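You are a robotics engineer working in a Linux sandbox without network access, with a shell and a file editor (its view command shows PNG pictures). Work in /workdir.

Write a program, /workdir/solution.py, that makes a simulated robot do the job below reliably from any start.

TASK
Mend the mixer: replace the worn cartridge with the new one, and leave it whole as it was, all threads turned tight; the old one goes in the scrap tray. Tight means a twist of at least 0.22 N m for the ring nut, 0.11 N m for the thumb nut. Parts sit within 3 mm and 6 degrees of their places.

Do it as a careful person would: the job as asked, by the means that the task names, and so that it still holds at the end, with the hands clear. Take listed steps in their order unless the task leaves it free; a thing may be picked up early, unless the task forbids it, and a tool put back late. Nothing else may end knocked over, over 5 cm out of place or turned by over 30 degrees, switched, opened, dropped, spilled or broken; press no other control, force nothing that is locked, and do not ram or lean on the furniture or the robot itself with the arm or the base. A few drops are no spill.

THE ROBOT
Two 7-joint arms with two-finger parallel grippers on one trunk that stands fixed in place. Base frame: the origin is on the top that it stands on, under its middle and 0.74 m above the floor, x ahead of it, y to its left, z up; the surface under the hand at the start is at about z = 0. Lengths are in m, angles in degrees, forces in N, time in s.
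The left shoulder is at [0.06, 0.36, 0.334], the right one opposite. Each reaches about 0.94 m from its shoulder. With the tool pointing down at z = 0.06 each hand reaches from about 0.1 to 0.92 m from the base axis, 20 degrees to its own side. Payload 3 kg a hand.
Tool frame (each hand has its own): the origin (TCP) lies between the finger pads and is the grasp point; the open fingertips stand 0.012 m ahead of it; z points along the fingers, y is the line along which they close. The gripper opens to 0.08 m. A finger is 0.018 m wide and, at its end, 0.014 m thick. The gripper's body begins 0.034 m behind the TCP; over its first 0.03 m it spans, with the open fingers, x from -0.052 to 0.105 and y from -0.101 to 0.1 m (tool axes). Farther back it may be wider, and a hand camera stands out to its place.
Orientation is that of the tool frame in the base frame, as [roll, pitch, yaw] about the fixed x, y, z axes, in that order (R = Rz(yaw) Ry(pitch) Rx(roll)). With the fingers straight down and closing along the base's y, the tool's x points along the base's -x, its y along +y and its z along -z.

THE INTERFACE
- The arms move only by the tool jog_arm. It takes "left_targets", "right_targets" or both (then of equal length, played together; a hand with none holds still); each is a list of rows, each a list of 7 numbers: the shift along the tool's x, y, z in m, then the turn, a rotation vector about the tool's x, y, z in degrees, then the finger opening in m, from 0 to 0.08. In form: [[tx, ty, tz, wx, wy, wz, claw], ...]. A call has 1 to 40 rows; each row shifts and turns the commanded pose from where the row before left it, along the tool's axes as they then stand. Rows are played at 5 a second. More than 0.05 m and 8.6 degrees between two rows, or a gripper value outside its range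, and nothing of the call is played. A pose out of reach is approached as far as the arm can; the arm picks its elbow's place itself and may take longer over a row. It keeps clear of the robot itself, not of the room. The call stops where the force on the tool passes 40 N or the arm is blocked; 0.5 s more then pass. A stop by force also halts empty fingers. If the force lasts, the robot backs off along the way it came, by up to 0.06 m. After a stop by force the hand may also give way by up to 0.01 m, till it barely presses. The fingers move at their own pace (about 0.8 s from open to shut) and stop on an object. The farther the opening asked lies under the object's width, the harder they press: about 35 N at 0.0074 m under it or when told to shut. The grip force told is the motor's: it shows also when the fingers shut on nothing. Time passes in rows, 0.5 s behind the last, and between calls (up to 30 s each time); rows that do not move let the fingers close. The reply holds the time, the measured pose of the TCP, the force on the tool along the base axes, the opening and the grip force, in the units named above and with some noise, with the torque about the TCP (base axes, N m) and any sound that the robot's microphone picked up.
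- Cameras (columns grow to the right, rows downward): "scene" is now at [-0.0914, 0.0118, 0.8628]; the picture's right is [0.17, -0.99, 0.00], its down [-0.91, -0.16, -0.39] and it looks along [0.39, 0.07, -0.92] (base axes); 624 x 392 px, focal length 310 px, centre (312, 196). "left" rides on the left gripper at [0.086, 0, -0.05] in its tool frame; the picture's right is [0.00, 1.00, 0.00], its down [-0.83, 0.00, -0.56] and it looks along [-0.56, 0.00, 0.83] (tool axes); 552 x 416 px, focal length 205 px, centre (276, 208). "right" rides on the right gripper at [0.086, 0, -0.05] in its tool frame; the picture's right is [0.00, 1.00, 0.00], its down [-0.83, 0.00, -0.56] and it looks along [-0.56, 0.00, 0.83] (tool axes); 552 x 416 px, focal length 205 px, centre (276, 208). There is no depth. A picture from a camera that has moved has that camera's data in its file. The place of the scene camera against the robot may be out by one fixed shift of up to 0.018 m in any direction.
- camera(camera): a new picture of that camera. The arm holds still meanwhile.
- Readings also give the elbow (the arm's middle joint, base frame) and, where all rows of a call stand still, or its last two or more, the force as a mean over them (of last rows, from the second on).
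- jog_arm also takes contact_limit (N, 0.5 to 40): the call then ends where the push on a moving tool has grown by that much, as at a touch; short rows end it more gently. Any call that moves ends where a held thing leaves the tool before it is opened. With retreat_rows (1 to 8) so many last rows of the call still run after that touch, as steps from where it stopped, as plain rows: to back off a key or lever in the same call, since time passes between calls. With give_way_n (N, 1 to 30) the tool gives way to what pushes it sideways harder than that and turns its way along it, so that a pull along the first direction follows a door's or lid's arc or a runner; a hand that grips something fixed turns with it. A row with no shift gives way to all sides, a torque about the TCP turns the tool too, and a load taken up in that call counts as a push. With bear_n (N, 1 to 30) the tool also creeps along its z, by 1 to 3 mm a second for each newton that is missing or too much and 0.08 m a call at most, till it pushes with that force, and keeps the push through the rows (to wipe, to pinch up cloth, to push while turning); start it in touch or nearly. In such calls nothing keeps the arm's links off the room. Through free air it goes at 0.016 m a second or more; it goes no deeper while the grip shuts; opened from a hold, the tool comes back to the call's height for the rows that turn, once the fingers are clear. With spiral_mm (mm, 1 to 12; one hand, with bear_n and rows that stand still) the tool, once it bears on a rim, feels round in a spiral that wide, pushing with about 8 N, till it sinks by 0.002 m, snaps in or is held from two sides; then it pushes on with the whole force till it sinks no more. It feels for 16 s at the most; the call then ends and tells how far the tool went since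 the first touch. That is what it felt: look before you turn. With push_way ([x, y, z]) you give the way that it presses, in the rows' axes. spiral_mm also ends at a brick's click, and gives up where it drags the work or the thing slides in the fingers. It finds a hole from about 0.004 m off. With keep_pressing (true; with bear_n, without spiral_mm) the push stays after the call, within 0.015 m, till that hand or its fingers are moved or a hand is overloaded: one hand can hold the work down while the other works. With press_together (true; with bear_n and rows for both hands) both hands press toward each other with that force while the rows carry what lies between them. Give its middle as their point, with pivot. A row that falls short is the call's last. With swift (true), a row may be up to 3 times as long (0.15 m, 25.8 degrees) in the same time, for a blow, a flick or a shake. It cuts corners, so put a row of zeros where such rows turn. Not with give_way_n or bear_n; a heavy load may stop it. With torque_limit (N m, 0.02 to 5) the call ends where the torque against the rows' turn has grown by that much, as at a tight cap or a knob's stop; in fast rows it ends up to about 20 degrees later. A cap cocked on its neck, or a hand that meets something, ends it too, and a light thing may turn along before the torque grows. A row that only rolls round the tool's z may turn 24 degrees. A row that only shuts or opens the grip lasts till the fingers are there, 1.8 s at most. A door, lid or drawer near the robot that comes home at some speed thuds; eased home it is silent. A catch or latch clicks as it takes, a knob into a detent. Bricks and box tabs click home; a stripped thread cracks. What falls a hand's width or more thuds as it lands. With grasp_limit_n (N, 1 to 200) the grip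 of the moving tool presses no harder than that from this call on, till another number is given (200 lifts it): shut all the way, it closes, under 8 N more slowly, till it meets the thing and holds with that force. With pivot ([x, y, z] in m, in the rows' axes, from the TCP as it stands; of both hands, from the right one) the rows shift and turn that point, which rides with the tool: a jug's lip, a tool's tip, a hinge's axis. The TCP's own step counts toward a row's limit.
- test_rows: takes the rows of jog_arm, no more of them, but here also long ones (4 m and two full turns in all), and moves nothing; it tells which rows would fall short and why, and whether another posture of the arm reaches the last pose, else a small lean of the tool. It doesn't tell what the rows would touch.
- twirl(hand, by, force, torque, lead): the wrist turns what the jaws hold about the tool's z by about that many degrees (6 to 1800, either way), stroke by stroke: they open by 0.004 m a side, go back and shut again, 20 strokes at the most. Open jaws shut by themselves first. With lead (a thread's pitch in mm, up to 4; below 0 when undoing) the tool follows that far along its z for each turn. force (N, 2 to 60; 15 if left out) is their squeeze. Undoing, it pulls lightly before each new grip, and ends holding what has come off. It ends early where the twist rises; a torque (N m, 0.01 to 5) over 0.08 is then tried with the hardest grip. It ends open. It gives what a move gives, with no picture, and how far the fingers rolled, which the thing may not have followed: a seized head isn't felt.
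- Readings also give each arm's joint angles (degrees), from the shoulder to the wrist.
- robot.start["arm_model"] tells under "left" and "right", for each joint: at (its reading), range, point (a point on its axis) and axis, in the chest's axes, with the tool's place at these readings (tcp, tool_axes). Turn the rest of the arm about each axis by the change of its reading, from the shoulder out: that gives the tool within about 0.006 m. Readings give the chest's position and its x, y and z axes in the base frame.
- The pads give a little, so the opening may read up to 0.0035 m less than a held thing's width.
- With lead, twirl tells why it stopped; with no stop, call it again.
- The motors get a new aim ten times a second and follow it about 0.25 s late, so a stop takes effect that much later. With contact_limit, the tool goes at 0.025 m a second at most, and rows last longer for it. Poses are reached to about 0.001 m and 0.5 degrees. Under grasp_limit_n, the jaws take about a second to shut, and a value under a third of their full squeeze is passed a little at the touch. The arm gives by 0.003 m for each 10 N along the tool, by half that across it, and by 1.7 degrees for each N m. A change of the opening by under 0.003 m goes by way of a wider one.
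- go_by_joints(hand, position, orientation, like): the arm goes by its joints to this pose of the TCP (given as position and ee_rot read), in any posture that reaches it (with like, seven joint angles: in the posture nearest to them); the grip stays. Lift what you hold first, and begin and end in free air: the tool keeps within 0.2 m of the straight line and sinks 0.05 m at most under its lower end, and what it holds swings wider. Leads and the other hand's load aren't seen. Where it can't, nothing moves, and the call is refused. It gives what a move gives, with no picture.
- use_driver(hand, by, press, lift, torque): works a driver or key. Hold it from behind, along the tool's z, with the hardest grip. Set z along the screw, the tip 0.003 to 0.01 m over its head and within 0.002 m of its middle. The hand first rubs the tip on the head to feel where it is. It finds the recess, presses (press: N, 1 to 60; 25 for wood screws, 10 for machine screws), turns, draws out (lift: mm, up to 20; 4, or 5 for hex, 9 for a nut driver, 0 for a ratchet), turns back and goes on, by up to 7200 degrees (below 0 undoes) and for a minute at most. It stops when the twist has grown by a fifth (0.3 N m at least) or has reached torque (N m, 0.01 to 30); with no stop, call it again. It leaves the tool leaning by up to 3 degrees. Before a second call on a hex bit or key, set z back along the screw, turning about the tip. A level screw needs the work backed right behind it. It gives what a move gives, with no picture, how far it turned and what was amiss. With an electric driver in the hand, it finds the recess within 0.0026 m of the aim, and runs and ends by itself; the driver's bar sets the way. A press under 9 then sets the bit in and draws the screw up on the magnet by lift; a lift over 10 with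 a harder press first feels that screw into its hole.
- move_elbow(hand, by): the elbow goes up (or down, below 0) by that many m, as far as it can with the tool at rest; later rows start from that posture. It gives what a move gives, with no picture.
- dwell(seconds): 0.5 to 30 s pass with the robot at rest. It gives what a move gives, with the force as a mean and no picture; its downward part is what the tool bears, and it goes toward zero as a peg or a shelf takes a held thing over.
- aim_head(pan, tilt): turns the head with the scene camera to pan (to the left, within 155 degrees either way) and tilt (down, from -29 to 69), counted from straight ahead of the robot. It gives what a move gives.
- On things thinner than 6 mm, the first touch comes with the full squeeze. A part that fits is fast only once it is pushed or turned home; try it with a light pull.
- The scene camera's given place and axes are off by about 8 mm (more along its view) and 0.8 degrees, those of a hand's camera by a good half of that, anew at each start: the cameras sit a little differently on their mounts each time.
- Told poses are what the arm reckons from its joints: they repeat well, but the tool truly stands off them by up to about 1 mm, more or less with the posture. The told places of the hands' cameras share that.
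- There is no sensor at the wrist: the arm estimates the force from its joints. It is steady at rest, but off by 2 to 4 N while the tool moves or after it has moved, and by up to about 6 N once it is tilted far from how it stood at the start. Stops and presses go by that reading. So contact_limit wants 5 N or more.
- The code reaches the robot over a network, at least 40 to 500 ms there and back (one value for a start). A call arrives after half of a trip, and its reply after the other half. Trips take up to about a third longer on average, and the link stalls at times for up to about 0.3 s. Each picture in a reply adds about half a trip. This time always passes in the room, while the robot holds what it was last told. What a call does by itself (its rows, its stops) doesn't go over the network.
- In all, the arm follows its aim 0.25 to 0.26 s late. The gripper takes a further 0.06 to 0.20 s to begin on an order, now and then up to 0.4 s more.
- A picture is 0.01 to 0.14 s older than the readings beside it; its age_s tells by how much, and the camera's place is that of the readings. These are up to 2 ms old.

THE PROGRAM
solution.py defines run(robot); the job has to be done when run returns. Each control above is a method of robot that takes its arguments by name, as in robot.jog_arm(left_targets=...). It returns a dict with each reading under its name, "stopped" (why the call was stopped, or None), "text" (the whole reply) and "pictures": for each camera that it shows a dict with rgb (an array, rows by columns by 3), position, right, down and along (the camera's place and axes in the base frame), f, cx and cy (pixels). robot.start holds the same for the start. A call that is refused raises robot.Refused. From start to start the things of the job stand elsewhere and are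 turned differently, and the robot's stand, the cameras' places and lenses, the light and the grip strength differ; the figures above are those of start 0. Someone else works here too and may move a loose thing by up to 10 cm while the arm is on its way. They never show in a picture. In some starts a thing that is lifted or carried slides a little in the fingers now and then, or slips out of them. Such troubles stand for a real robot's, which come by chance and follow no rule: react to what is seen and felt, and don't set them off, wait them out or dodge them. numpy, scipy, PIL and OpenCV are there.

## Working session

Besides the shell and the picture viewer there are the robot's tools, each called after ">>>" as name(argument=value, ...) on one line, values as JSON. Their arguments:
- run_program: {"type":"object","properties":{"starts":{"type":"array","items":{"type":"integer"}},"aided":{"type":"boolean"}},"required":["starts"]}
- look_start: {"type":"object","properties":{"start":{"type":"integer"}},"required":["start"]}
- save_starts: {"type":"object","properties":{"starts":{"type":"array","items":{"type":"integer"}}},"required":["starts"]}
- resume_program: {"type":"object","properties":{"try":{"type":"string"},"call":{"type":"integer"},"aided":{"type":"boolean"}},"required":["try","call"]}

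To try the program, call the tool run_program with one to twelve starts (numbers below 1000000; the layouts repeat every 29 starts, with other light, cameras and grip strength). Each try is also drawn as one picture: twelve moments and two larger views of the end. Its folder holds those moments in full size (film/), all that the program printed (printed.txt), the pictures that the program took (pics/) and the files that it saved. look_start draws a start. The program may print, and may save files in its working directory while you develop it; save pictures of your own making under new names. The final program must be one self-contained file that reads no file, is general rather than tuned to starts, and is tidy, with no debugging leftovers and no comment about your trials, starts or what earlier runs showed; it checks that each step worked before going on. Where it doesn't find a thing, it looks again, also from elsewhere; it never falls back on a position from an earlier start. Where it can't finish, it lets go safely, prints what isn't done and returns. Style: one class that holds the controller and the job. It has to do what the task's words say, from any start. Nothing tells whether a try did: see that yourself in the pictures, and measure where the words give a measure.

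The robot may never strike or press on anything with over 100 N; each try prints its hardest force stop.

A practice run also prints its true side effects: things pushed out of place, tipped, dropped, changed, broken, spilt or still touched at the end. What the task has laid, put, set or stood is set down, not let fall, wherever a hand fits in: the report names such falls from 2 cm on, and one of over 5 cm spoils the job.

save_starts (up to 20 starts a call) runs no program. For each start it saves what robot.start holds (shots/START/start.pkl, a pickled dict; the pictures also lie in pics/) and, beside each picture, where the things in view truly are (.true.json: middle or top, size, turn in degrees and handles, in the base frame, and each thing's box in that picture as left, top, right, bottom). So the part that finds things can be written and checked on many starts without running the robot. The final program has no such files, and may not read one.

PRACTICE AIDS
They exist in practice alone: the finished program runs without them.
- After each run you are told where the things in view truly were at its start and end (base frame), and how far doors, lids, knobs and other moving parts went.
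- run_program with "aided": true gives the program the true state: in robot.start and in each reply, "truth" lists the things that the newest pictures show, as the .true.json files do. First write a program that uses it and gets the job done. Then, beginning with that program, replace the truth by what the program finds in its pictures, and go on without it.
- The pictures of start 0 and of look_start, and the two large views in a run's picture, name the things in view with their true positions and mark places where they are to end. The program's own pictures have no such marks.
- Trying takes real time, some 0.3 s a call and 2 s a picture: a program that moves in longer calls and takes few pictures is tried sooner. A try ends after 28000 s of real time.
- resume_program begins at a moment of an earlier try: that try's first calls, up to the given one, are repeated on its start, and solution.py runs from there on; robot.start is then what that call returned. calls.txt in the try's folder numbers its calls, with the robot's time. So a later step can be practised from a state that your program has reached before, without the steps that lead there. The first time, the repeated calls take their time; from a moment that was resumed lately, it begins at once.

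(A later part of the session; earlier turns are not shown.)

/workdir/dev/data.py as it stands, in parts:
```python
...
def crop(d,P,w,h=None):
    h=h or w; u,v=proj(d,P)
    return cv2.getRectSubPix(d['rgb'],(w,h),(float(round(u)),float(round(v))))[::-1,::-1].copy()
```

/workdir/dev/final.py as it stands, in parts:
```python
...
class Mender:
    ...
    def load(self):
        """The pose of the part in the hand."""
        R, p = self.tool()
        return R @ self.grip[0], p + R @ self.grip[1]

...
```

>>> run_program(starts=[136,137,138,139,140,141,142,143,144,145,146,147])

```text
start 136: the program ran to its end; ended at 1141 s after 407 calls; force stops 0; side effects: none; picture: runs/069_start136/film.png
truly, at the start (base frame, m): new cartridge middle [0.112, 0.021, 0.04], turned -38.0 degrees; dome cover middle [0.322, 0.18, 0.123], turned -90.0 degrees; mixer handle middle [0.289, 0.18, 0.156], turned -90.0 degrees; thumb nut middle [0.322, 0.18, 0.174], turned -90.0 degrees; scrap top [0.308, -0.191, 0.004], turned -56.0 degrees; leaflet middle [0.551, 0.172, 0.133], turned -104.0 degrees
truly, at the end (base frame, m): dome cover middle [0.322, 0.18, 0.123], turned -60.0 degrees; mixer handle middle [0.289, 0.18, 0.156], turned -90.0 degrees; thumb nut middle [0.322, 0.18, 0.174], turned -89.0 degrees; worn cartridge middle [0.346, -0.187, 0.044], turned -90.0 degrees; scrap top [0.308, -0.191, 0.004], turned -56.0 degrees; leaflet middle [0.551, 0.172, 0.133], turned -104.0 degrees
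The mixer is mended.

start 137: the program ran to its end; ended at 1065 s after 416 calls; force stops 0; side effects: none; picture: runs/069_start137/film.png
truly, at the start (base frame, m): new cartridge middle [0.355, 0.004, 0.04], turned -77.0 degrees; dome cover middle [0.372, 0.13, 0.123], turned -90.0 degrees; mixer handle middle [0.339, 0.13, 0.156], turned -90.0 degrees; thumb nut middle [0.372, 0.13, 0.174], turned -90.0 degrees; scrap top [0.244, -0.15, 0.004], turned -77.0 degrees; leaflet middle [0.572, 0.165, 0.133], turned -85.0 degrees
truly, at the end (base frame, m): dome cover middle [0.372, 0.13, 0.123], turned -89.0 degrees; mixer handle middle [0.339, 0.13, 0.156], turned -90.0 degrees; thumb nut middle [0.372, 0.13, 0.174], turned -98.0 degrees; worn cartridge middle [0.272, -0.125, 0.044], turned -60.0 degrees; scrap top [0.244, -0.15, 0.004], turned -77.0 degrees; leaflet middle [0.572, 0.165, 0.133], turned -85.0 degrees
The mixer is mended.

start 138: the program ran to its end; ended at 1008 s after 404 calls; force stops 0; side effects: none; picture: runs/069_start138/film.png
truly, at the start (base frame, m): new cartridge middle [0.241, -0.083, 0.04], turned -13.0 degrees; dome cover middle [0.372, 0.08, 0.123], turned -90.0 degrees; mixer handle middle [0.339, 0.08, 0.156], turned -90.0 degrees; thumb nut middle [0.372, 0.08, 0.174], turned -90.0 degrees; scrap top [0.43, -0.105, 0.004], turned -14.0 degrees; leaflet middle [0.647, 0.063, 0.133], turned -84.0 degrees; scrap tray middle [0.43, -0.105, 0.014], turned -14.0 degrees
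truly, at the end (base frame, m): dome cover middle [0.372, 0.08, 0.123], turned -90.0 degrees; mixer handle middle [0.339, 0.08, 0.156], turned -90.0 degrees; thumb nut middle [0.372, 0.08, 0.174], turned -75.0 degrees; worn cartridge middle [0.433, -0.104, 0.044], turned -90.0 degrees; scrap top [0.43, -0.105, 0.004], turned -14.0 degrees; leaflet middle [0.647, 0.063, 0.133], turned -84.0 degrees; scrap tray middle [0.43, -0.105, 0.014], turned -14.0 degrees
The mixer is mended.

start 139: the program ran to its end; ended at 1074 s after 440 calls; force stops 0; side effects: none; picture: runs/069_start139/film.png
truly, at the start (base frame, m): new cartridge middle [0.194, 0.011, 0.04], turned -60.0 degrees; dome cover middle [0.372, 0.18, 0.123], turned -90.0 degrees; mixer handle middle [0.339, 0.18, 0.156], turned -90.0 degrees; thumb nut middle [0.372, 0.18, 0.174], turned -90.0 degrees; scrap top [0.414, -0.09, 0.004], turned -89.0 degrees; leaflet middle [0.589, 0.333, 0.133], turned -81.0 degrees; scrap tray middle [0.414, -0.09, 0.014], turned -89.0 degrees
truly, at the end (base frame, m): dome cover middle [0.372, 0.18, 0.123], turned -90.0 degrees; mixer handle middle [0.339, 0.18, 0.156], turned -90.0 degrees; thumb nut middle [0.372, 0.18, 0.174], turned 172.0 degrees; worn cartridge middle [0.46, -0.201, 0.044], turned 21.0 degrees; scrap top [0.426, -0.17, 0.004], turned -87.0 degrees; leaflet middle [0.589, 0.333, 0.133], turned -81.0 degrees
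Trouble: something is in the way under the worn cartridge.
The mixer is mended.

start 140: the program ran to its end; ended at 1013 s after 411 calls; force stops 0; side effects: none; picture: runs/069_start140/film.png
truly, at the start (base frame, m): new cartridge middle [0.306, 0.14, 0.04], turned -77.0 degrees; dome cover middle [0.322, 0.03, 0.123], turned -90.0 degrees; mixer handle middle [0.289, 0.03, 0.156], turned -90.0 degrees; thumb nut middle [0.322, 0.03, 0.174], turned -90.0 degrees; scrap top [0.326, -0.185, 0.004], turned -49.0 degrees; leaflet middle [0.584, 0.023, 0.133], turned -92.0 degrees
truly, at the end (base frame, m): new cartridge middle [0.322, 0.03, 0.133], turned 52.0 degrees; dome cover middle [0.322, 0.03, 0.123], turned -90.0 degrees; mixer handle middle [0.289, 0.029, 0.156], turned -88.0 degrees; thumb nut middle [0.322, 0.03, 0.174], turned -82.0 degrees; worn cartridge middle [0.342, -0.175, 0.044], turned -89.0 degrees; scrap top [0.326, -0.185, 0.004], turned -49.0 degrees; leaflet middle [0.584, 0.023, 0.133], turned -92.0 degrees; scrap tray middle [0.326, -0.185, 0.014], turned -49.0 degrees
The mixer is mended.

start 141: the program ran to its end; ended at 1165 s after 430 calls; force stops 1, the hardest at 40 N; side effects: none; picture: runs/069_start141/film.png
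truly, at the start (base frame, m): new cartridge middle [0.355, 0.268, 0.04], turned -151.0 degrees; dome cover middle [0.272, 0.23, 0.123], turned -90.0 degrees; mixer handle middle [0.239, 0.23, 0.156], turned -90.0 degrees; thumb nut middle [0.272, 0.23, 0.174], turned -90.0 degrees; scrap top [0.242, 0.018, 0.004], turned -119.0 degrees; leaflet middle [0.529, 0.222, 0.133], turned -98.0 degrees; scrap tray middle [0.242, 0.018, 0.014], turned -119.0 degrees
truly, at the end (base frame, m): new cartridge middle [0.273, 0.23, 0.133], turned 19.0 degrees; dome cover middle [0.272, 0.23, 0.123], turned -85.0 degrees; mixer handle middle [0.239, 0.23, 0.156], turned -90.0 degrees; thumb nut middle [0.272, 0.23, 0.174], turned -75.0 degrees; worn cartridge middle [0.243, 0.019, 0.044], turned -90.0 degrees; scrap top [0.242, 0.018, 0.004], turned -119.0 degrees; leaflet middle [0.529, 0.222, 0.133], turned -98.0 degrees; scrap tray middle [0.242, 0.018, 0.014], turned -119.0 degrees
The mixer is mended.

start 142: the program ran to its end; ended at 999 s after 407 calls; force stops 0; side effects: none; picture: runs/069_start142/film.png
truly, at the start (base frame, m): new cartridge middle [0.421, -0.126, 0.04], turned 168.0 degrees; dome cover middle [0.372, 0.08, 0.123], turned -90.0 degrees; mixer handle middle [0.339, 0.08, 0.156], turned -90.0 degrees; thumb nut middle [0.372, 0.08, 0.174], turned -90.0 degrees; scrap top [0.406, -0.296, 0.004], turned -67.0 degrees; leaflet middle [0.63, -0.003, 0.133], turned -94.0 degrees; scrap tray middle [0.406, -0.296, 0.014], turned -67.0 degrees
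truly, at the end (base frame, m): new cartridge middle [0.372, 0.08, 0.133], turned 167.0 degrees; dome cover middle [0.372, 0.08, 0.123], turned -90.0 degrees; mixer handle middle [0.339, 0.08, 0.156], turned -90.0 degrees; thumb nut middle [0.372, 0.08, 0.174], turned -78.0 degrees; worn cartridge middle [0.407, -0.299, 0.044], turned -89.0 degrees; scrap top [0.406, -0.296, 0.004], turned -67.0 degrees; leaflet middle [0.63, -0.003, 0.133], turned -94.0 degrees
The mixer is mended.

start 143: the program ran to its end; ended at 1114 s after 409 calls; force stops 0; side effects: none; picture: runs/069_start143/film.png
truly, at the start (base frame, m): new cartridge middle [0.335, 0.052, 0.04], turned 101.0 degrees; dome cover middle [0.372, 0.18, 0.123], turned -90.0 degrees; mixer handle middle [0.339, 0.18, 0.156], turned -90.0 degrees; thumb nut middle [0.372, 0.18, 0.174], turned -90.0 degrees; scrap top [0.382, -0.144, 0.004], turned -109.0 degrees; leaflet middle [0.657, 0.291, 0.133], turned -86.0 degrees
truly, at the end (base frame, m): new cartridge middle [0.372, 0.18, 0.133], turned 42.0 degrees; dome cover middle [0.372, 0.18, 0.123], turned -90.0 degrees; mixer handle middle [0.339, 0.179, 0.156], turned -89.0 degrees; thumb nut middle [0.372, 0.18, 0.174], turned -92.0 degrees; worn cartridge middle [0.385, -0.143, 0.044], turned -90.0 degrees; scrap top [0.382, -0.144, 0.004], turned -109.0 degrees; leaflet middle [0.657, 0.291, 0.133], turned -86.0 degrees
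Trouble: the ring nut is no longer where it was.
The mixer is mended.

start 144: the program ran to its end; ended at 1107 s after 411 calls; force stops 0; side effects: none; picture: runs/069_start144/film.png
truly, at the start (base frame, m): new cartridge middle [0.423, 0.073, 0.04], turned -20.0 degrees; dome cover middle [0.372, 0.18, 0.123], turned -90.0 degrees; mixer handle middle [0.339, 0.18, 0.156], turned -90.0 degrees; thumb nut middle [0.372, 0.18, 0.174], turned -90.0 degrees; scrap top [0.274, -0.047, 0.004], turned -152.0 degrees; leaflet middle [0.561, 0.175, 0.133], turned -92.0 degrees
truly, at the end (base frame, m): new cartridge middle [0.372, 0.18, 0.133], turned -11.0 degrees; dome cover middle [0.372, 0.18, 0.123], turned -90.0 degrees; mixer handle middle [0.339, 0.18, 0.156], turned -90.0 degrees; thumb nut middle [0.372, 0.18, 0.174], turned -105.0 degrees; worn cartridge middle [0.277, -0.047, 0.044], turned -91.0 degrees; scrap top [0.274, -0.047, 0.004], turned -152.0 degrees; leaflet middle [0.561, 0.175, 0.133], turned -92.0 degrees; scrap tray middle [0.274, -0.047, 0.014], turned -152.0 degrees
The mixer is mended.

start 145: the program ran to its end; ended at 1131 s after 417 calls; force stops 0; side effects: none; picture: runs/069_start145/film.png
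truly, at the start (base frame, m): new cartridge middle [0.257, 0.005, 0.04], turned 62.0 degrees; dome cover middle [0.322, 0.13, 0.123], turned -90.0 degrees; mixer handle middle [0.289, 0.13, 0.156], turned -90.0 degrees; thumb nut middle [0.322, 0.13, 0.174], turned -90.0 degrees; scrap top [0.264, -0.135, 0.004], turned -78.0 degrees; leaflet middle [0.569, 0.02, 0.133], turned -82.0 degrees
truly, at the end (base frame, m): dome cover middle [0.322, 0.13, 0.123], turned -90.0 degrees; mixer handle middle [0.289, 0.13, 0.156], turned -90.0 degrees; thumb nut middle [0.322, 0.13, 0.174], turned -91.0 degrees; worn cartridge middle [0.296, -0.129, 0.044], turned -120.0 degrees; scrap top [0.264, -0.135, 0.004], turned -78.0 degrees; leaflet middle [0.569, 0.02, 0.133], turned -82.0 degrees; scrap tray middle [0.264, -0.135, 0.014], turned -78.0 degrees
The mixer is mended.

start 146: the program ran to its end; ended at 1025 s after 400 calls; force stops 0; side effects: none; picture: runs/069_start146/film.png
truly, at the start (base frame, m): new cartridge middle [0.315, 0.185, 0.04], turned 5.0 degrees; dome cover middle [0.372, 0.08, 0.123], turned -90.0 degrees; mixer handle middle [0.339, 0.08, 0.156], turned -90.0 degrees; thumb nut middle [0.372, 0.08, 0.174], turned -90.0 degrees; scrap top [0.407, -0.203, 0.004], turned 179.0 degrees; leaflet middle [0.538, 0.189, 0.133], turned -83.0 degrees
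truly, at the end (base frame, m): new cartridge middle [0.372, 0.08, 0.133], turned -65.0 degrees; dome cover middle [0.372, 0.08, 0.123], turned -90.0 degrees; mixer handle middle [0.339, 0.08, 0.156], turned -90.0 degrees; thumb nut middle [0.372, 0.08, 0.174], turned -89.0 degrees; worn cartridge middle [0.405, -0.203, 0.044], turned -90.0 degrees; scrap top [0.407, -0.203, 0.004], turned 179.0 degrees; leaflet middle [0.538, 0.189, 0.133], turned -83.0 degrees; scrap tray middle [0.407, -0.203, 0.014], turned 179.0 degrees
The mixer is mended.

start 147: the program ran to its end; ended at 1048 s after 416 calls; force stops 0; side effects: none; picture: runs/069_start147/film.png
truly, at the start (base frame, m): new cartridge middle [0.283, 0.123, 0.04], turned 86.0 degrees; dome cover middle [0.322, 0.23, 0.123], turned -90.0 degrees; mixer handle middle [0.289, 0.23, 0.156], turned -90.0 degrees; thumb nut middle [0.322, 0.23, 0.174], turned -90.0 degrees; scrap top [0.182, -0.03, 0.004], turned -47.0 degrees; leaflet middle [0.541, 0.289, 0.133], turned -84.0 degrees
truly, at the end (base frame, m): new cartridge middle [0.322, 0.23, 0.133], turned 16.0 degrees; dome cover middle [0.322, 0.23, 0.123], turned -90.0 degrees; mixer handle middle [0.289, 0.229, 0.156], turned -89.0 degrees; thumb nut middle [0.322, 0.23, 0.174], turned -57.0 degrees; worn cartridge middle [0.183, -0.03, 0.044], turned -60.0 degrees; scrap top [0.182, -0.03, 0.004], turned -47.0 degrees; leaflet middle [0.541, 0.289, 0.133], turned -84.0 degrees; scrap tray middle [0.182, -0.03, 0.014], turned -47.0 degrees
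The mixer is mended.
```

```bash
cd /workdir/runs; python - <<'E'
from PIL import Image, ImageDraw
import glob,json
ims=[]
for s in range(136,148):
    im=Image.open(f'069_start{s}/film.png').convert('RGB')
    c=im.crop((694,600,1226,1000)).resize((426,320))
    ImageDraw.Draw(c).text((4,4),str(s),fill='white')
    ims.append(c)
sheet=Image.new('RGB',(426*4,320*3))
for i,c in enumerate(ims): sheet.paste(c,(426*(i%4),320*(i//4)))
sheet.save('/tmp/ends069.png')
fs=sorted(glob.glob('069_start139/pics/*_right.png'),key=lambda f:int(f.split('/')[-1].split('_')[0]))
fs=[f for f in fs if 140<int(f.split('/')[-1].split('_')[0])<250][:12]
sheet=Image.new('RGB',(414*4,312*3))
for i,f in enumerate(fs):
    im=Image.open(f).convert('RGB').resize((414,312)); j=json.load(open(f[:-3]+'json'))
    ImageDraw.Draw(im).text((4,4),f.split('/')[-1][:3]+' '+str(j.get('position')),fill='white')
    sheet.paste(im,(414*(i%4),312*(i//4)))
sheet.save('/tmp/s139.png')
E
```

```text
(no output)
```

View /tmp/ends069.png

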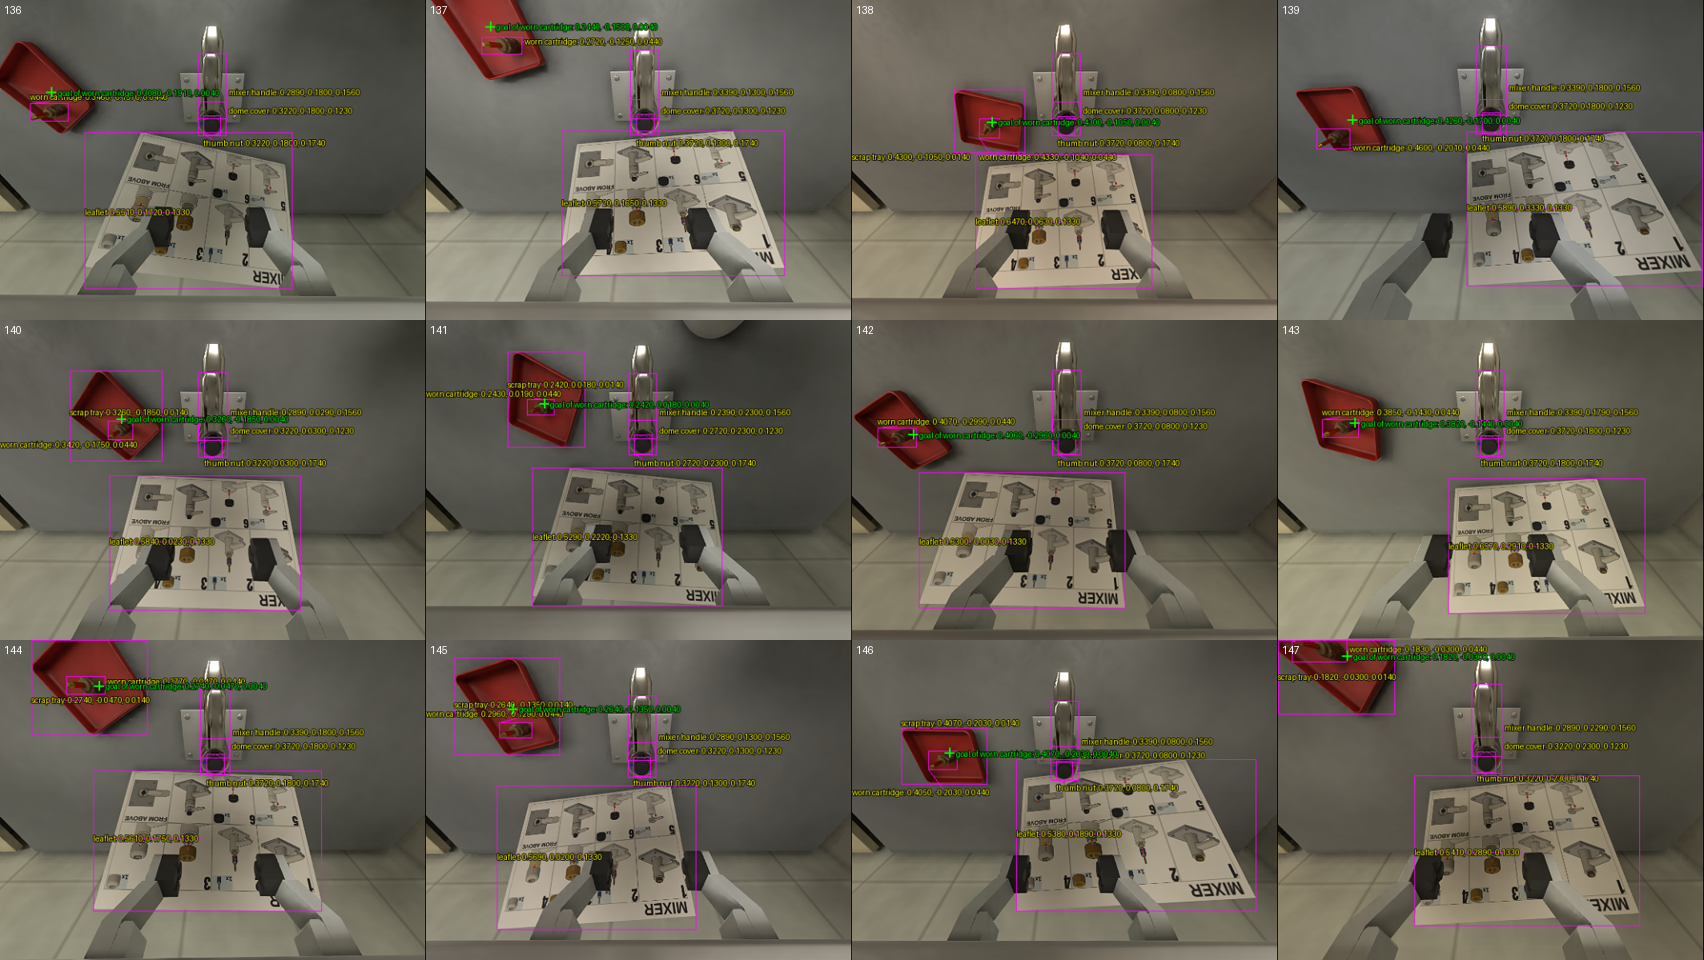

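View /tmp/s139.png

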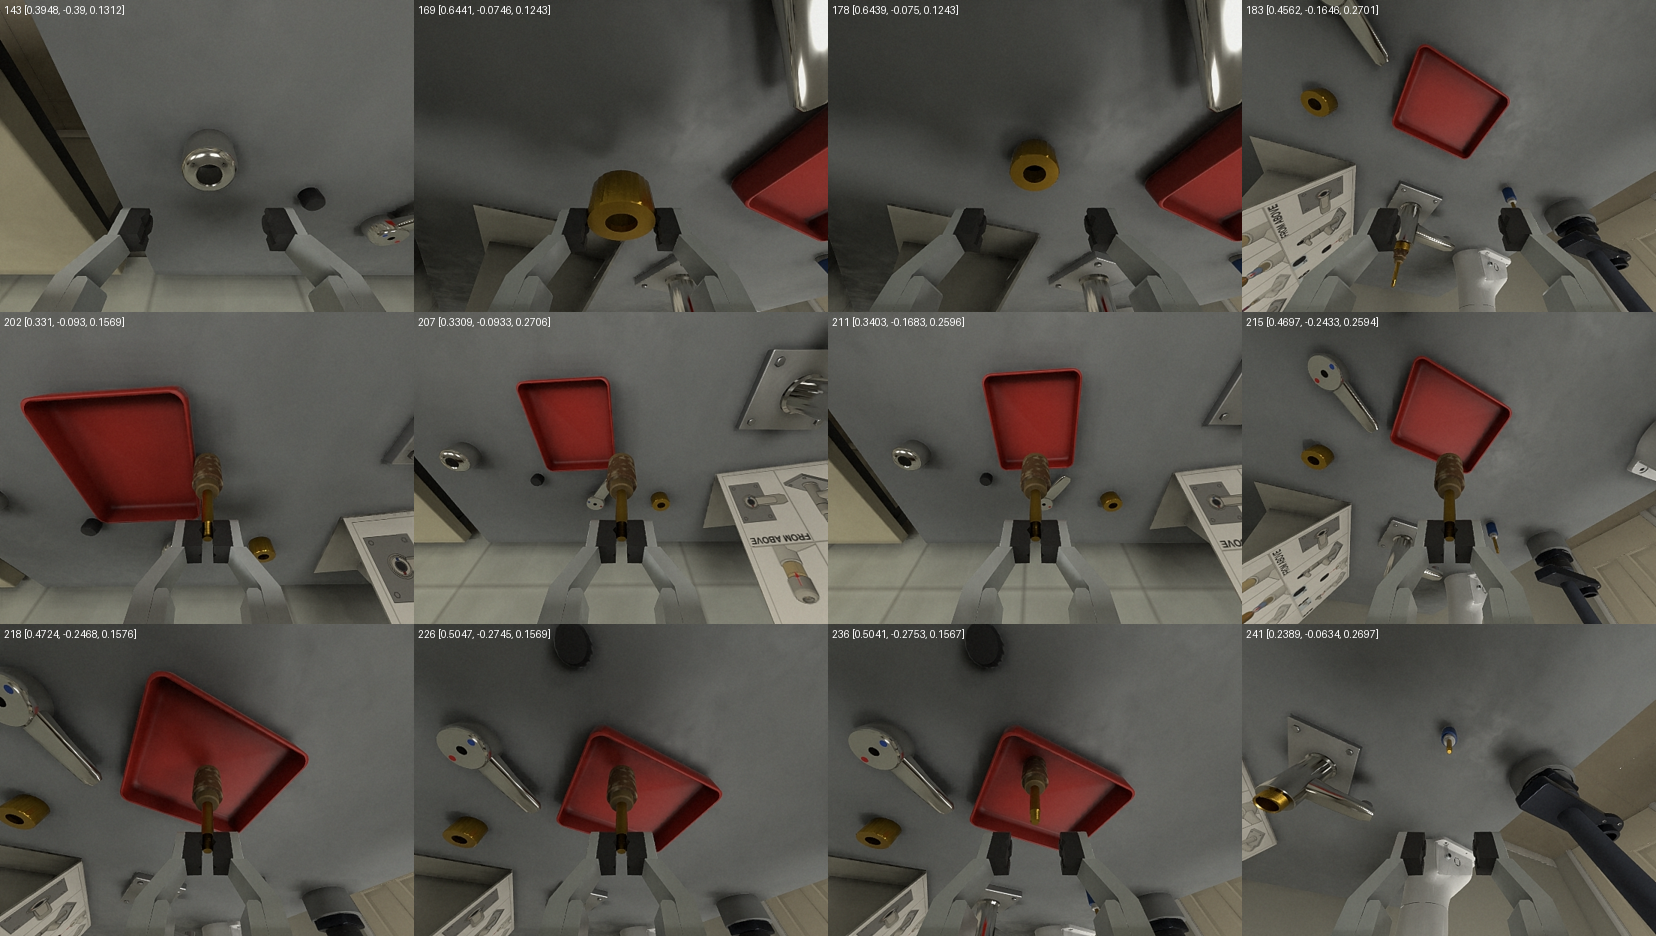

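>>> run_program(starts=[148,149,150,151,152,153,154,155,156,157,158,159])

```text
start 148: the program ran to its end; ended at 1009 s after 393 calls; force stops 0; side effects: none; picture: runs/070_start148/film.png
truly, at the start (base frame, m): new cartridge middle [0.423, 0.04, 0.04], turned -84.0 degrees; dome cover middle [0.322, 0.18, 0.123], turned -90.0 degrees; mixer handle middle [0.289, 0.18, 0.156], turned -90.0 degrees; thumb nut middle [0.322, 0.18, 0.174], turned -90.0 degrees; scrap top [0.345, -0.16, 0.004], turned -65.0 degrees; leaflet middle [0.553, 0.307, 0.133], turned -102.0 degrees
truly, at the end (base frame, m): new cartridge middle [0.322, 0.18, 0.133], turned -134.0 degrees; dome cover middle [0.322, 0.18, 0.123], turned -89.0 degrees; mixer handle middle [0.289, 0.18, 0.156], turned -90.0 degrees; thumb nut middle [0.322, 0.18, 0.174], turned -30.0 degrees; worn cartridge middle [0.347, -0.159, 0.044], turned -89.0 degrees; scrap top [0.345, -0.16, 0.004], turned -65.0 degrees; leaflet middle [0.553, 0.307, 0.133], turned -102.0 degrees
The mixer is mended.

start 149: the program ran to its end; ended at 1080 s after 412 calls; force stops 0; side effects: none; picture: runs/070_start149/film.png
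truly, at the start (base frame, m): new cartridge middle [0.219, 0.066, 0.04], turned 121.0 degrees; dome cover middle [0.322, 0.18, 0.123], turned -90.0 degrees; mixer handle middle [0.289, 0.18, 0.156], turned -90.0 degrees; thumb nut middle [0.322, 0.18, 0.174], turned -90.0 degrees; scrap top [0.334, -0.072, 0.004], turned -86.0 degrees; leaflet middle [0.569, 0.089, 0.133], turned -80.0 degrees
truly, at the end (base frame, m): dome cover middle [0.322, 0.18, 0.123], turned -90.0 degrees; mixer handle middle [0.289, 0.18, 0.156], turned -90.0 degrees; thumb nut middle [0.322, 0.18, 0.174], turned -105.0 degrees; worn cartridge middle [0.336, -0.071, 0.044], turned -90.0 degrees; scrap top [0.334, -0.072, 0.004], turned -86.0 degrees; leaflet middle [0.569, 0.089, 0.133], turned -80.0 degrees; scrap tray middle [0.334, -0.072, 0.014], turned -86.0 degrees
The mixer is mended.

start 150: the program ran to its end; ended at 1241 s after 477 calls; force stops 0; side effects: none; picture: runs/070_start150/film.png
truly, at the start (base frame, m): new cartridge middle [0.337, 0.073, 0.04], turned 30.0 degrees; dome cover middle [0.372, 0.18, 0.123], turned -90.0 degrees; mixer handle middle [0.339, 0.18, 0.156], turned -90.0 degrees; thumb nut middle [0.372, 0.18, 0.174], turned -90.0 degrees; scrap top [0.247, -0.104, 0.004], turned -68.0 degrees; leaflet middle [0.6, 0.193, 0.133], turned -92.0 degrees
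truly, at the end (base frame, m): new cartridge middle [0.372, 0.18, 0.133], turned -42.0 degrees; dome cover middle [0.372, 0.18, 0.123], turned -90.0 degrees; mixer handle middle [0.339, 0.18, 0.156], turned -90.0 degrees; thumb nut middle [0.372, 0.18, 0.174], turned -52.0 degrees; worn cartridge middle [0.259, -0.097, 0.044], turned -84.0 degrees; scrap top [0.247, -0.104, 0.004], turned -68.0 degrees; leaflet middle [0.6, 0.193, 0.133], turned -92.0 degrees
Trouble: the worn cartridge slipped out of the fingers.
The mixer is mended.

start 151: the program ran to its end; ended at 1236 s after 527 calls; force stops 0; side effects: none; picture: runs/070_start151/film.png
truly, at the start (base frame, m): new cartridge middle [0.285, 0.158, 0.04], turned -177.0 degrees; dome cover middle [0.372, 0.08, 0.123], turned -90.0 degrees; mixer handle middle [0.339, 0.08, 0.156], turned -90.0 degrees; thumb nut middle [0.372, 0.08, 0.174], turned -90.0 degrees; scrap top [0.251, -0.168, 0.004], turned -99.0 degrees; leaflet middle [0.645, 0.168, 0.133], turned -93.0 degrees; scrap tray middle [0.251, -0.168, 0.014], turned -99.0 degrees
truly, at the end (base frame, m): dome cover middle [0.372, 0.08, 0.123], turned -79.0 degrees; mixer handle middle [0.339, 0.08, 0.156], turned -90.0 degrees; thumb nut middle [0.372, 0.08, 0.174], turned -59.0 degrees; worn cartridge middle [0.272, -0.154, 0.044], turned -89.0 degrees; scrap top [0.251, -0.168, 0.004], turned -99.0 degrees; leaflet middle [0.645, 0.168, 0.133], turned -93.0 degrees; scrap tray middle [0.251, -0.168, 0.014], turned -99.0 degrees
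Trouble: the ring nut is no longer where it was.
Trouble: the ring nut slipped out of the fingers.
Trouble: something is in the way of the ring nut.
The mixer is mended.

start 152: the program ran to its end; ended at 1113 s after 403 calls; force stops 1, the hardest at 40 N; side effects: none; picture: runs/070_start152/film.png
truly, at the start (base frame, m): new cartridge middle [0.439, -0.051, 0.04], turned 99.0 degrees; dome cover middle [0.372, 0.08, 0.123], turned -90.0 degrees; mixer handle middle [0.339, 0.08, 0.156], turned -90.0 degrees; thumb nut middle [0.372, 0.08, 0.174], turned -90.0 degrees; scrap top [0.267, -0.088, 0.004], turned -123.0 degrees; leaflet middle [0.634, -0.009, 0.133], turned -82.0 degrees
truly, at the end (base frame, m): new cartridge middle [0.372, 0.08, 0.133], turned 109.0 degrees; dome cover middle [0.372, 0.08, 0.123], turned -90.0 degrees; mixer handle middle [0.339, 0.08, 0.156], turned -90.0 degrees; thumb nut middle [0.372, 0.08, 0.174], turned -90.0 degrees; worn cartridge middle [0.269, -0.087, 0.044], turned -90.0 degrees; scrap top [0.267, -0.088, 0.004], turned -123.0 degrees; leaflet middle [0.634, -0.009, 0.133], turned -82.0 degrees; scrap tray middle [0.267, -0.088, 0.014], turned -123.0 degrees
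The mixer is mended.

start 153: the program ran to its end; ended at 1068 s after 393 calls; force stops 0; side effects: none; picture: runs/070_start153/film.png
truly, at the start (base frame, m): new cartridge middle [0.474, 0.044, 0.04], turned 83.0 degrees; dome cover middle [0.372, 0.08, 0.123], turned -90.0 degrees; mixer handle middle [0.339, 0.08, 0.156], turned -90.0 degrees; thumb nut middle [0.372, 0.08, 0.174], turned -90.0 degrees; scrap top [0.176, -0.147, 0.004], turned -83.0 degrees; leaflet middle [0.641, 0.091, 0.133], turned -96.0 degrees
truly, at the end (base frame, m): new cartridge middle [0.372, 0.08, 0.133], turned 52.0 degrees; dome cover middle [0.372, 0.08, 0.123], turned -90.0 degrees; mixer handle middle [0.339, 0.08, 0.156], turned -90.0 degrees; thumb nut middle [0.372, 0.08, 0.174], turned -90.0 degrees; worn cartridge middle [0.208, -0.127, 0.044], turned 90.0 degrees; scrap top [0.176, -0.147, 0.004], turned -83.0 degrees; leaflet middle [0.641, 0.091, 0.133], turned -96.0 degrees; scrap tray middle [0.176, -0.147, 0.014], turned -83.0 degrees
The mixer is mended.

start 154: the program ran to its end; ended at 1219 s after 462 calls; force stops 0; side effects: none; picture: runs/070_start154/film.png
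truly, at the start (base frame, m): new cartridge middle [0.182, 0.039, 0.04], turned 35.0 degrees; dome cover middle [0.322, 0.13, 0.123], turned -90.0 degrees; mixer handle middle [0.289, 0.13, 0.156], turned -90.0 degrees; thumb nut middle [0.322, 0.13, 0.174], turned -90.0 degrees; scrap top [0.425, -0.103, 0.004], turned -100.0 degrees; scrap tray middle [0.425, -0.103, 0.014], turned -100.0 degrees; leaflet middle [0.571, 0.265, 0.133], turned -84.0 degrees
truly, at the end (base frame, m): dome cover middle [0.322, 0.13, 0.123], turned -101.0 degrees; mixer handle middle [0.289, 0.13, 0.156], turned -90.0 degrees; thumb nut middle [0.322, 0.13, 0.174], turned -26.0 degrees; worn cartridge middle [0.424, -0.101, 0.044], turned -90.0 degrees; scrap top [0.425, -0.103, 0.004], turned -100.0 degrees; leaflet middle [0.572, 0.266, 0.133], turned -84.0 degrees; scrap tray middle [0.425, -0.103, 0.014], turned -100.0 degrees
Trouble: the ring nut slipped out of the fingers.
The mixer is mended.

start 155: the program ran to its end; ended at 1080 s after 423 calls; force stops 0; side effects: none; picture: runs/070_start155/film.png
truly, at the start (base frame, m): new cartridge middle [0.364, -0.004, 0.04], turned -109.0 degrees; dome cover middle [0.372, 0.18, 0.123], turned -90.0 degrees; mixer handle middle [0.339, 0.18, 0.156], turned -90.0 degrees; thumb nut middle [0.372, 0.18, 0.174], turned -90.0 degrees; scrap top [0.237, -0.111, 0.004], turned -75.0 degrees; leaflet middle [0.597, 0.243, 0.133], turned -92.0 degrees
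truly, at the end (base frame, m): new cartridge middle [0.373, 0.18, 0.133], turned -107.0 degrees; dome cover middle [0.372, 0.18, 0.123], turned -90.0 degrees; mixer handle middle [0.339, 0.18, 0.156], turned -90.0 degrees; thumb nut middle [0.372, 0.18, 0.174], turned -59.0 degrees; worn cartridge middle [0.249, -0.09, 0.044], turned -90.0 degrees; scrap top [0.237, -0.111, 0.004], turned -75.0 degrees; leaflet middle [0.597, 0.243, 0.133], turned -92.0 degrees
The mixer is mended.

start 156: the program ran to its end; ended at 1100 s after 446 calls; force stops 0; side effects: none; picture: runs/070_start156/film.png
truly, at the start (base frame, m): new cartridge middle [0.334, -0.001, 0.04], turned 127.0 degrees; dome cover middle [0.322, 0.18, 0.123], turned -90.0 degrees; mixer handle middle [0.289, 0.18, 0.156], turned -90.0 degrees; thumb nut middle [0.322, 0.18, 0.174], turned -90.0 degrees; scrap top [0.303, -0.16, 0.004], turned -59.0 degrees; leaflet middle [0.573, 0.154, 0.133], turned -100.0 degrees
truly, at the end (base frame, m): new cartridge middle [0.322, 0.18, 0.133], turned 128.0 degrees; dome cover middle [0.322, 0.18, 0.123], turned -59.0 degrees; mixer handle middle [0.289, 0.18, 0.156], turned -90.0 degrees; thumb nut middle [0.322, 0.18, 0.174], turned -84.0 degrees; worn cartridge middle [0.32, -0.151, 0.044], turned -89.0 degrees; scrap top [0.303, -0.16, 0.004], turned -59.0 degrees; leaflet middle [0.573, 0.154, 0.133], turned -100.0 degrees
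Trouble: the dome cover is no longer where it was.
The mixer is mended.

start 157: the program ran to its end; ended at 1096 s after 424 calls; force stops 0; side effects: none; picture: runs/070_start157/film.png
truly, at the start (base frame, m): new cartridge middle [0.354, -0.01, 0.04], turned 168.0 degrees; dome cover middle [0.372, 0.18, 0.123], turned -90.0 degrees; mixer handle middle [0.339, 0.18, 0.156], turned -90.0 degrees; thumb nut middle [0.372, 0.18, 0.174], turned -90.0 degrees; scrap top [0.26, -0.154, 0.004], turned -106.0 degrees; leaflet middle [0.614, 0.087, 0.133], turned -99.0 degrees
truly, at the end (base frame, m): new cartridge middle [0.372, 0.18, 0.133], turned 167.0 degrees; dome cover middle [0.372, 0.18, 0.123], turned -90.0 degrees; mixer handle middle [0.339, 0.18, 0.156], turned -90.0 degrees; thumb nut middle [0.372, 0.18, 0.174], turned -90.0 degrees; worn cartridge middle [0.294, -0.145, 0.044], turned -89.0 degrees; scrap top [0.26, -0.154, 0.004], turned -106.0 degrees; leaflet middle [0.614, 0.087, 0.133], turned -99.0 degrees
The mixer is mended.

start 158: the program ran to its end; ended at 1122 s after 413 calls; force stops 0; side effects: none; picture: runs/070_start158/film.png
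truly, at the start (base frame, m): new cartridge middle [0.197, 0.091, 0.04], turned -84.0 degrees; dome cover middle [0.322, 0.23, 0.123], turned -90.0 degrees; mixer handle middle [0.289, 0.23, 0.156], turned -90.0 degrees; thumb nut middle [0.322, 0.23, 0.174], turned -90.0 degrees; scrap top [0.352, -0.011, 0.004], turned 167.0 degrees; leaflet middle [0.562, 0.349, 0.133], turned -93.0 degrees; scrap tray middle [0.352, -0.011, 0.014], turned 167.0 degrees
truly, at the end (base frame, m): dome cover middle [0.322, 0.23, 0.123], turned -90.0 degrees; mixer handle middle [0.289, 0.23, 0.156], turned -90.0 degrees; thumb nut middle [0.322, 0.23, 0.174], turned -54.0 degrees; worn cartridge middle [0.355, -0.011, 0.044], turned -90.0 degrees; scrap top [0.352, -0.011, 0.004], turned 167.0 degrees; leaflet middle [0.562, 0.349, 0.133], turned -93.0 degrees; scrap tray middle [0.352, -0.011, 0.014], turned 167.0 degrees
The mixer is mended.

start 159: the program ran to its end; ended at 2811 s after 1075 calls; force stops 0; side effects: none; picture: runs/070_start159/film.png
truly, at the start (base frame, m): new cartridge middle [0.362, 0.006, 0.04], turned 154.0 degrees; dome cover middle [0.322, 0.13, 0.123], turned -90.0 degrees; mixer handle middle [0.289, 0.13, 0.156], turned -90.0 degrees; thumb nut middle [0.322, 0.13, 0.174], turned -90.0 degrees; scrap top [0.414, -0.147, 0.004], turned -95.0 degrees; leaflet middle [0.565, 0.237, 0.133], turned -94.0 degrees; scrap tray middle [0.414, -0.147, 0.014], turned -95.0 degrees
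truly, at the end (base frame, m): new cartridge middle [0.322, 0.13, 0.133], turned 94.0 degrees; dome cover middle [0.322, 0.13, 0.123], turned -81.0 degrees; mixer handle middle [0.289, 0.13, 0.156], turned -91.0 degrees; thumb nut middle [0.322, 0.13, 0.174], turned -73.0 degrees; worn cartridge middle [0.415, -0.145, 0.044], turned -89.0 degrees; scrap top [0.414, -0.147, 0.004], turned -95.0 degrees; leaflet middle [0.565, 0.237, 0.133], turned -94.0 degrees; scrap tray middle [0.414, -0.147, 0.014], turned -95.0 degrees
Trouble: the handle slipped out of the fingers.
Trouble: the handle does not stay upright.
Trouble: the handle slipped out of the fingers.
The mixer is mended.
```

```bash
cd /workdir/runs; python - <<'E'
from PIL import Image, ImageDraw
ims=[]
for s in range(148,160):
    im=Image.open(f'070_start{s}/film.png').convert('RGB')
    c=im.crop((694,600,1226,1000)).resize((426,320))
    ImageDraw.Draw(c).text((4,4),str(s),fill='white')
    ims.append(c)
sheet=Image.new('RGB',(426*4,320*3))
for i,c in enumerate(ims): sheet.paste(c,(426*(i%4),320*(i//4)))
sheet.save('/tmp/ends070.png')
E
cd /workdir; cmp solution.py dev/bak/final_069.py && cmp solution.py runs/070_start159/solution.py && cmp solution.py runs/069_start136/solution.py && echo "solution.py is the tested file"; grep -nE "open\(|pickle|truth|import os|DROP|start [0-9]|trial|debug" solution.py; grep -n "^class\|^import\|^from\|print(" solution.py; python -m pyflakes solution.py 2>&1 | head
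```

```text
solution.py is the tested file
781:                trial, edges = remounted(view, x[:7]), shape[shape[:, 12] < PLAIN]
782:                score, R, p = refine([trial], edges, spin(Z, x[9]), np.r_[x[7:9], 0], span, turns=[Z], swing=1.5)
784:                    marks.append((view, corners, project(trial, corners @ R.T + p), weight))
5:import itertools
7:import cv2
8:import numpy as np
9:from scipy.optimize import least_squares
10:from scipy.spatial import cKDTree
11:from scipy.spatial.transform import Rotation
408:class Mender:
1270:                print(f'Trouble: {trouble}.')
1287:            print(f'Trouble: {trouble}.')
1301:            print('The mixer is mended.')
1303:            print(f'Giving up: {trouble}. Not done: {"; ".join(step[0] for step in steps)}.')
python3.13: No module named pyflakes
```

View /tmp/ends070.png

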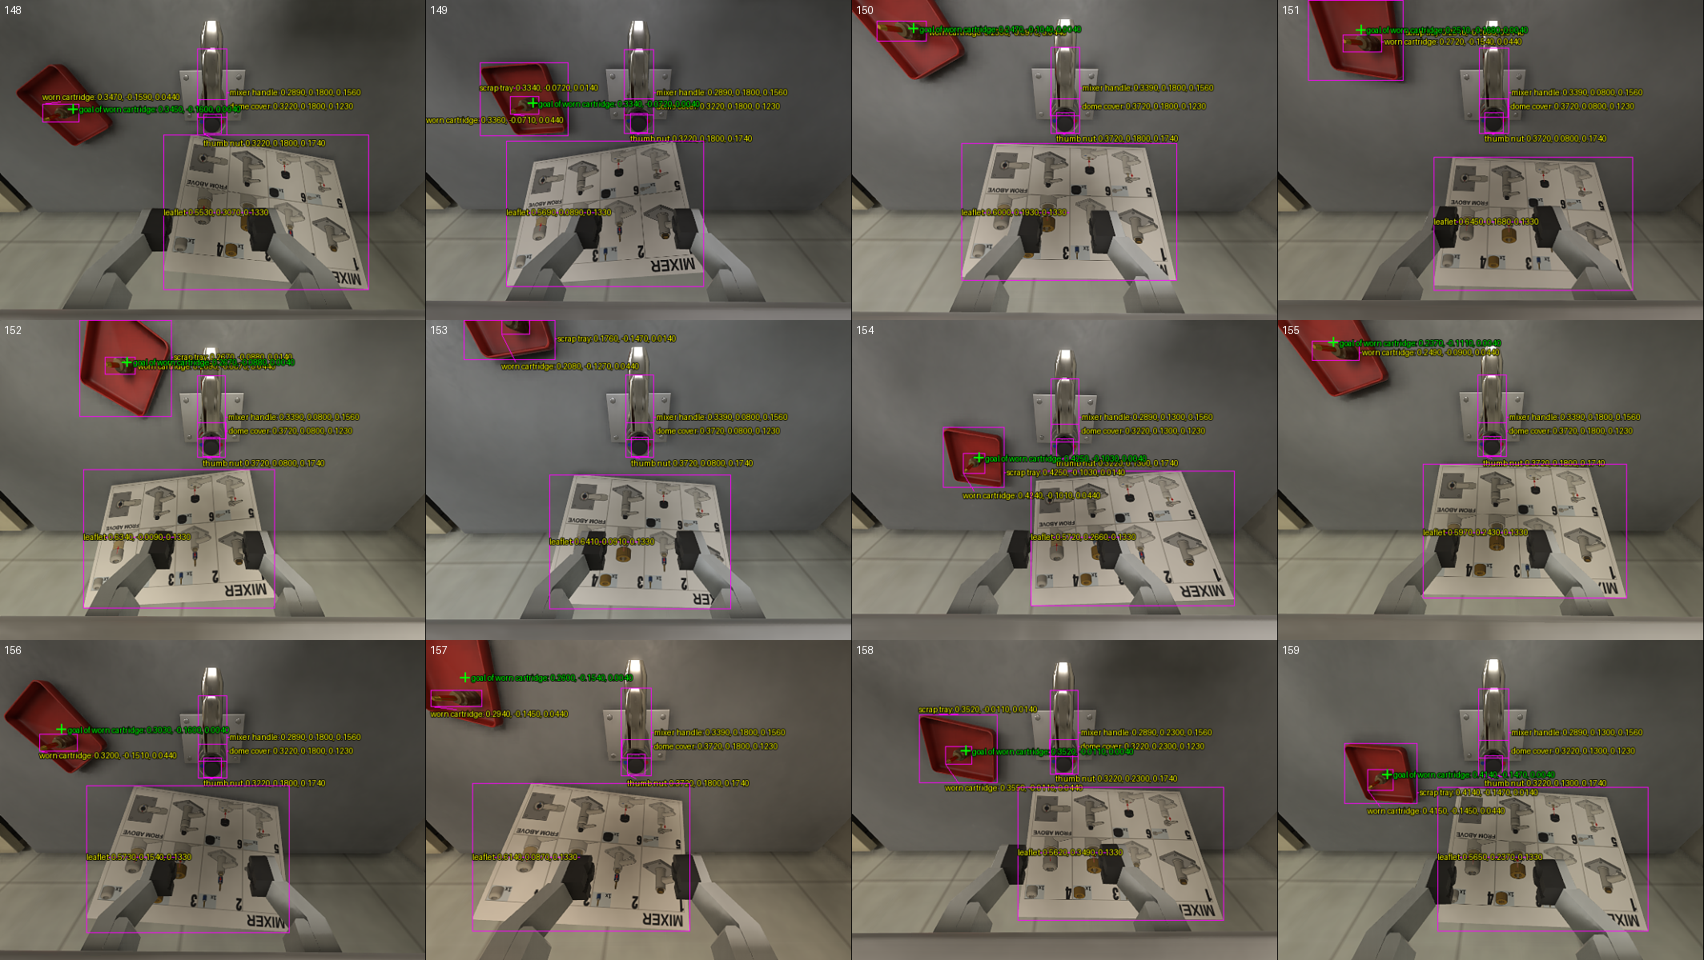

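View /workdir/runs/070_start159/film.png

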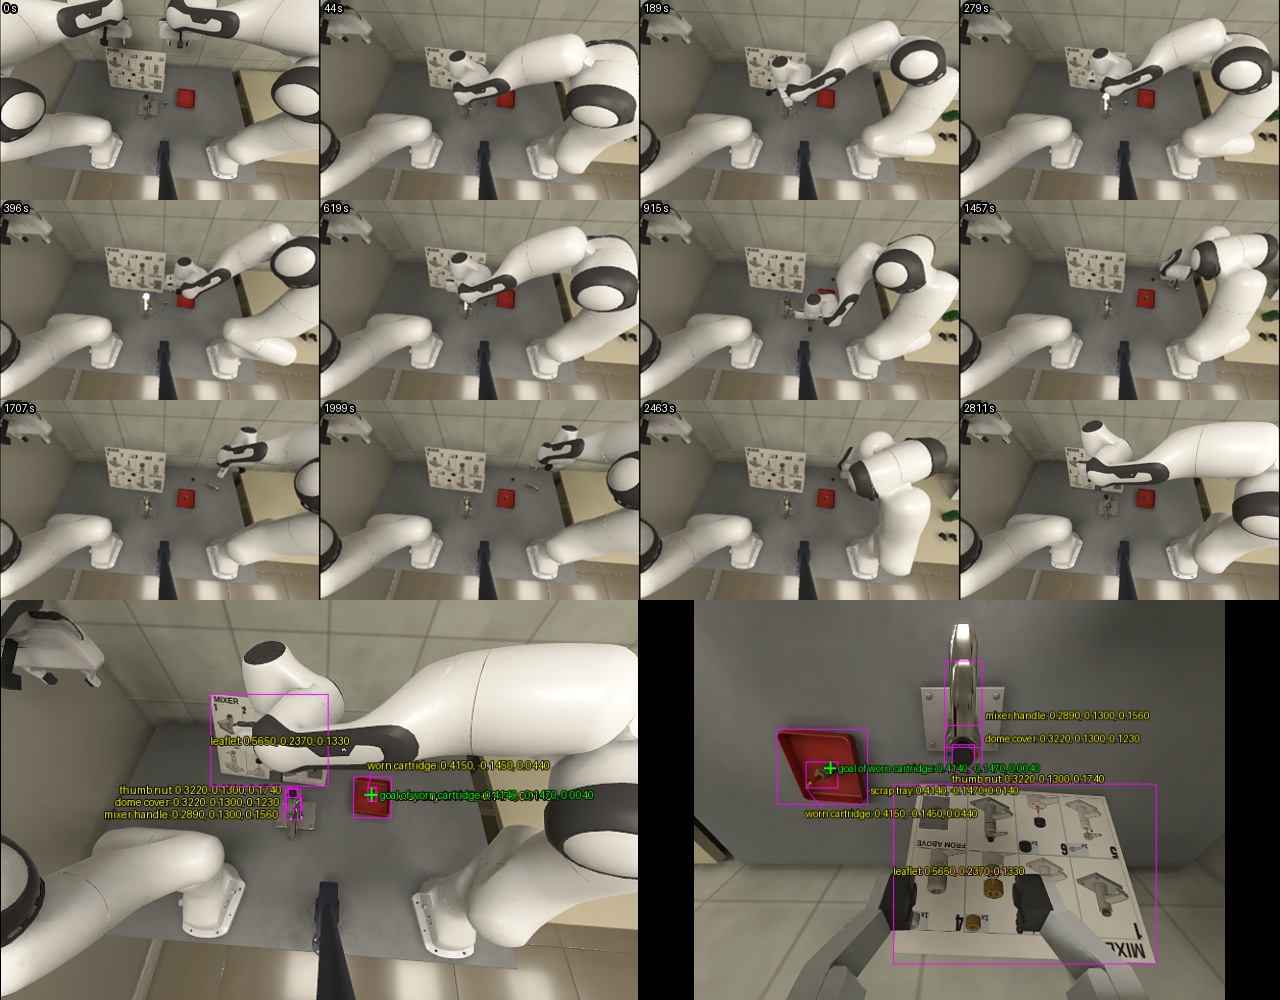

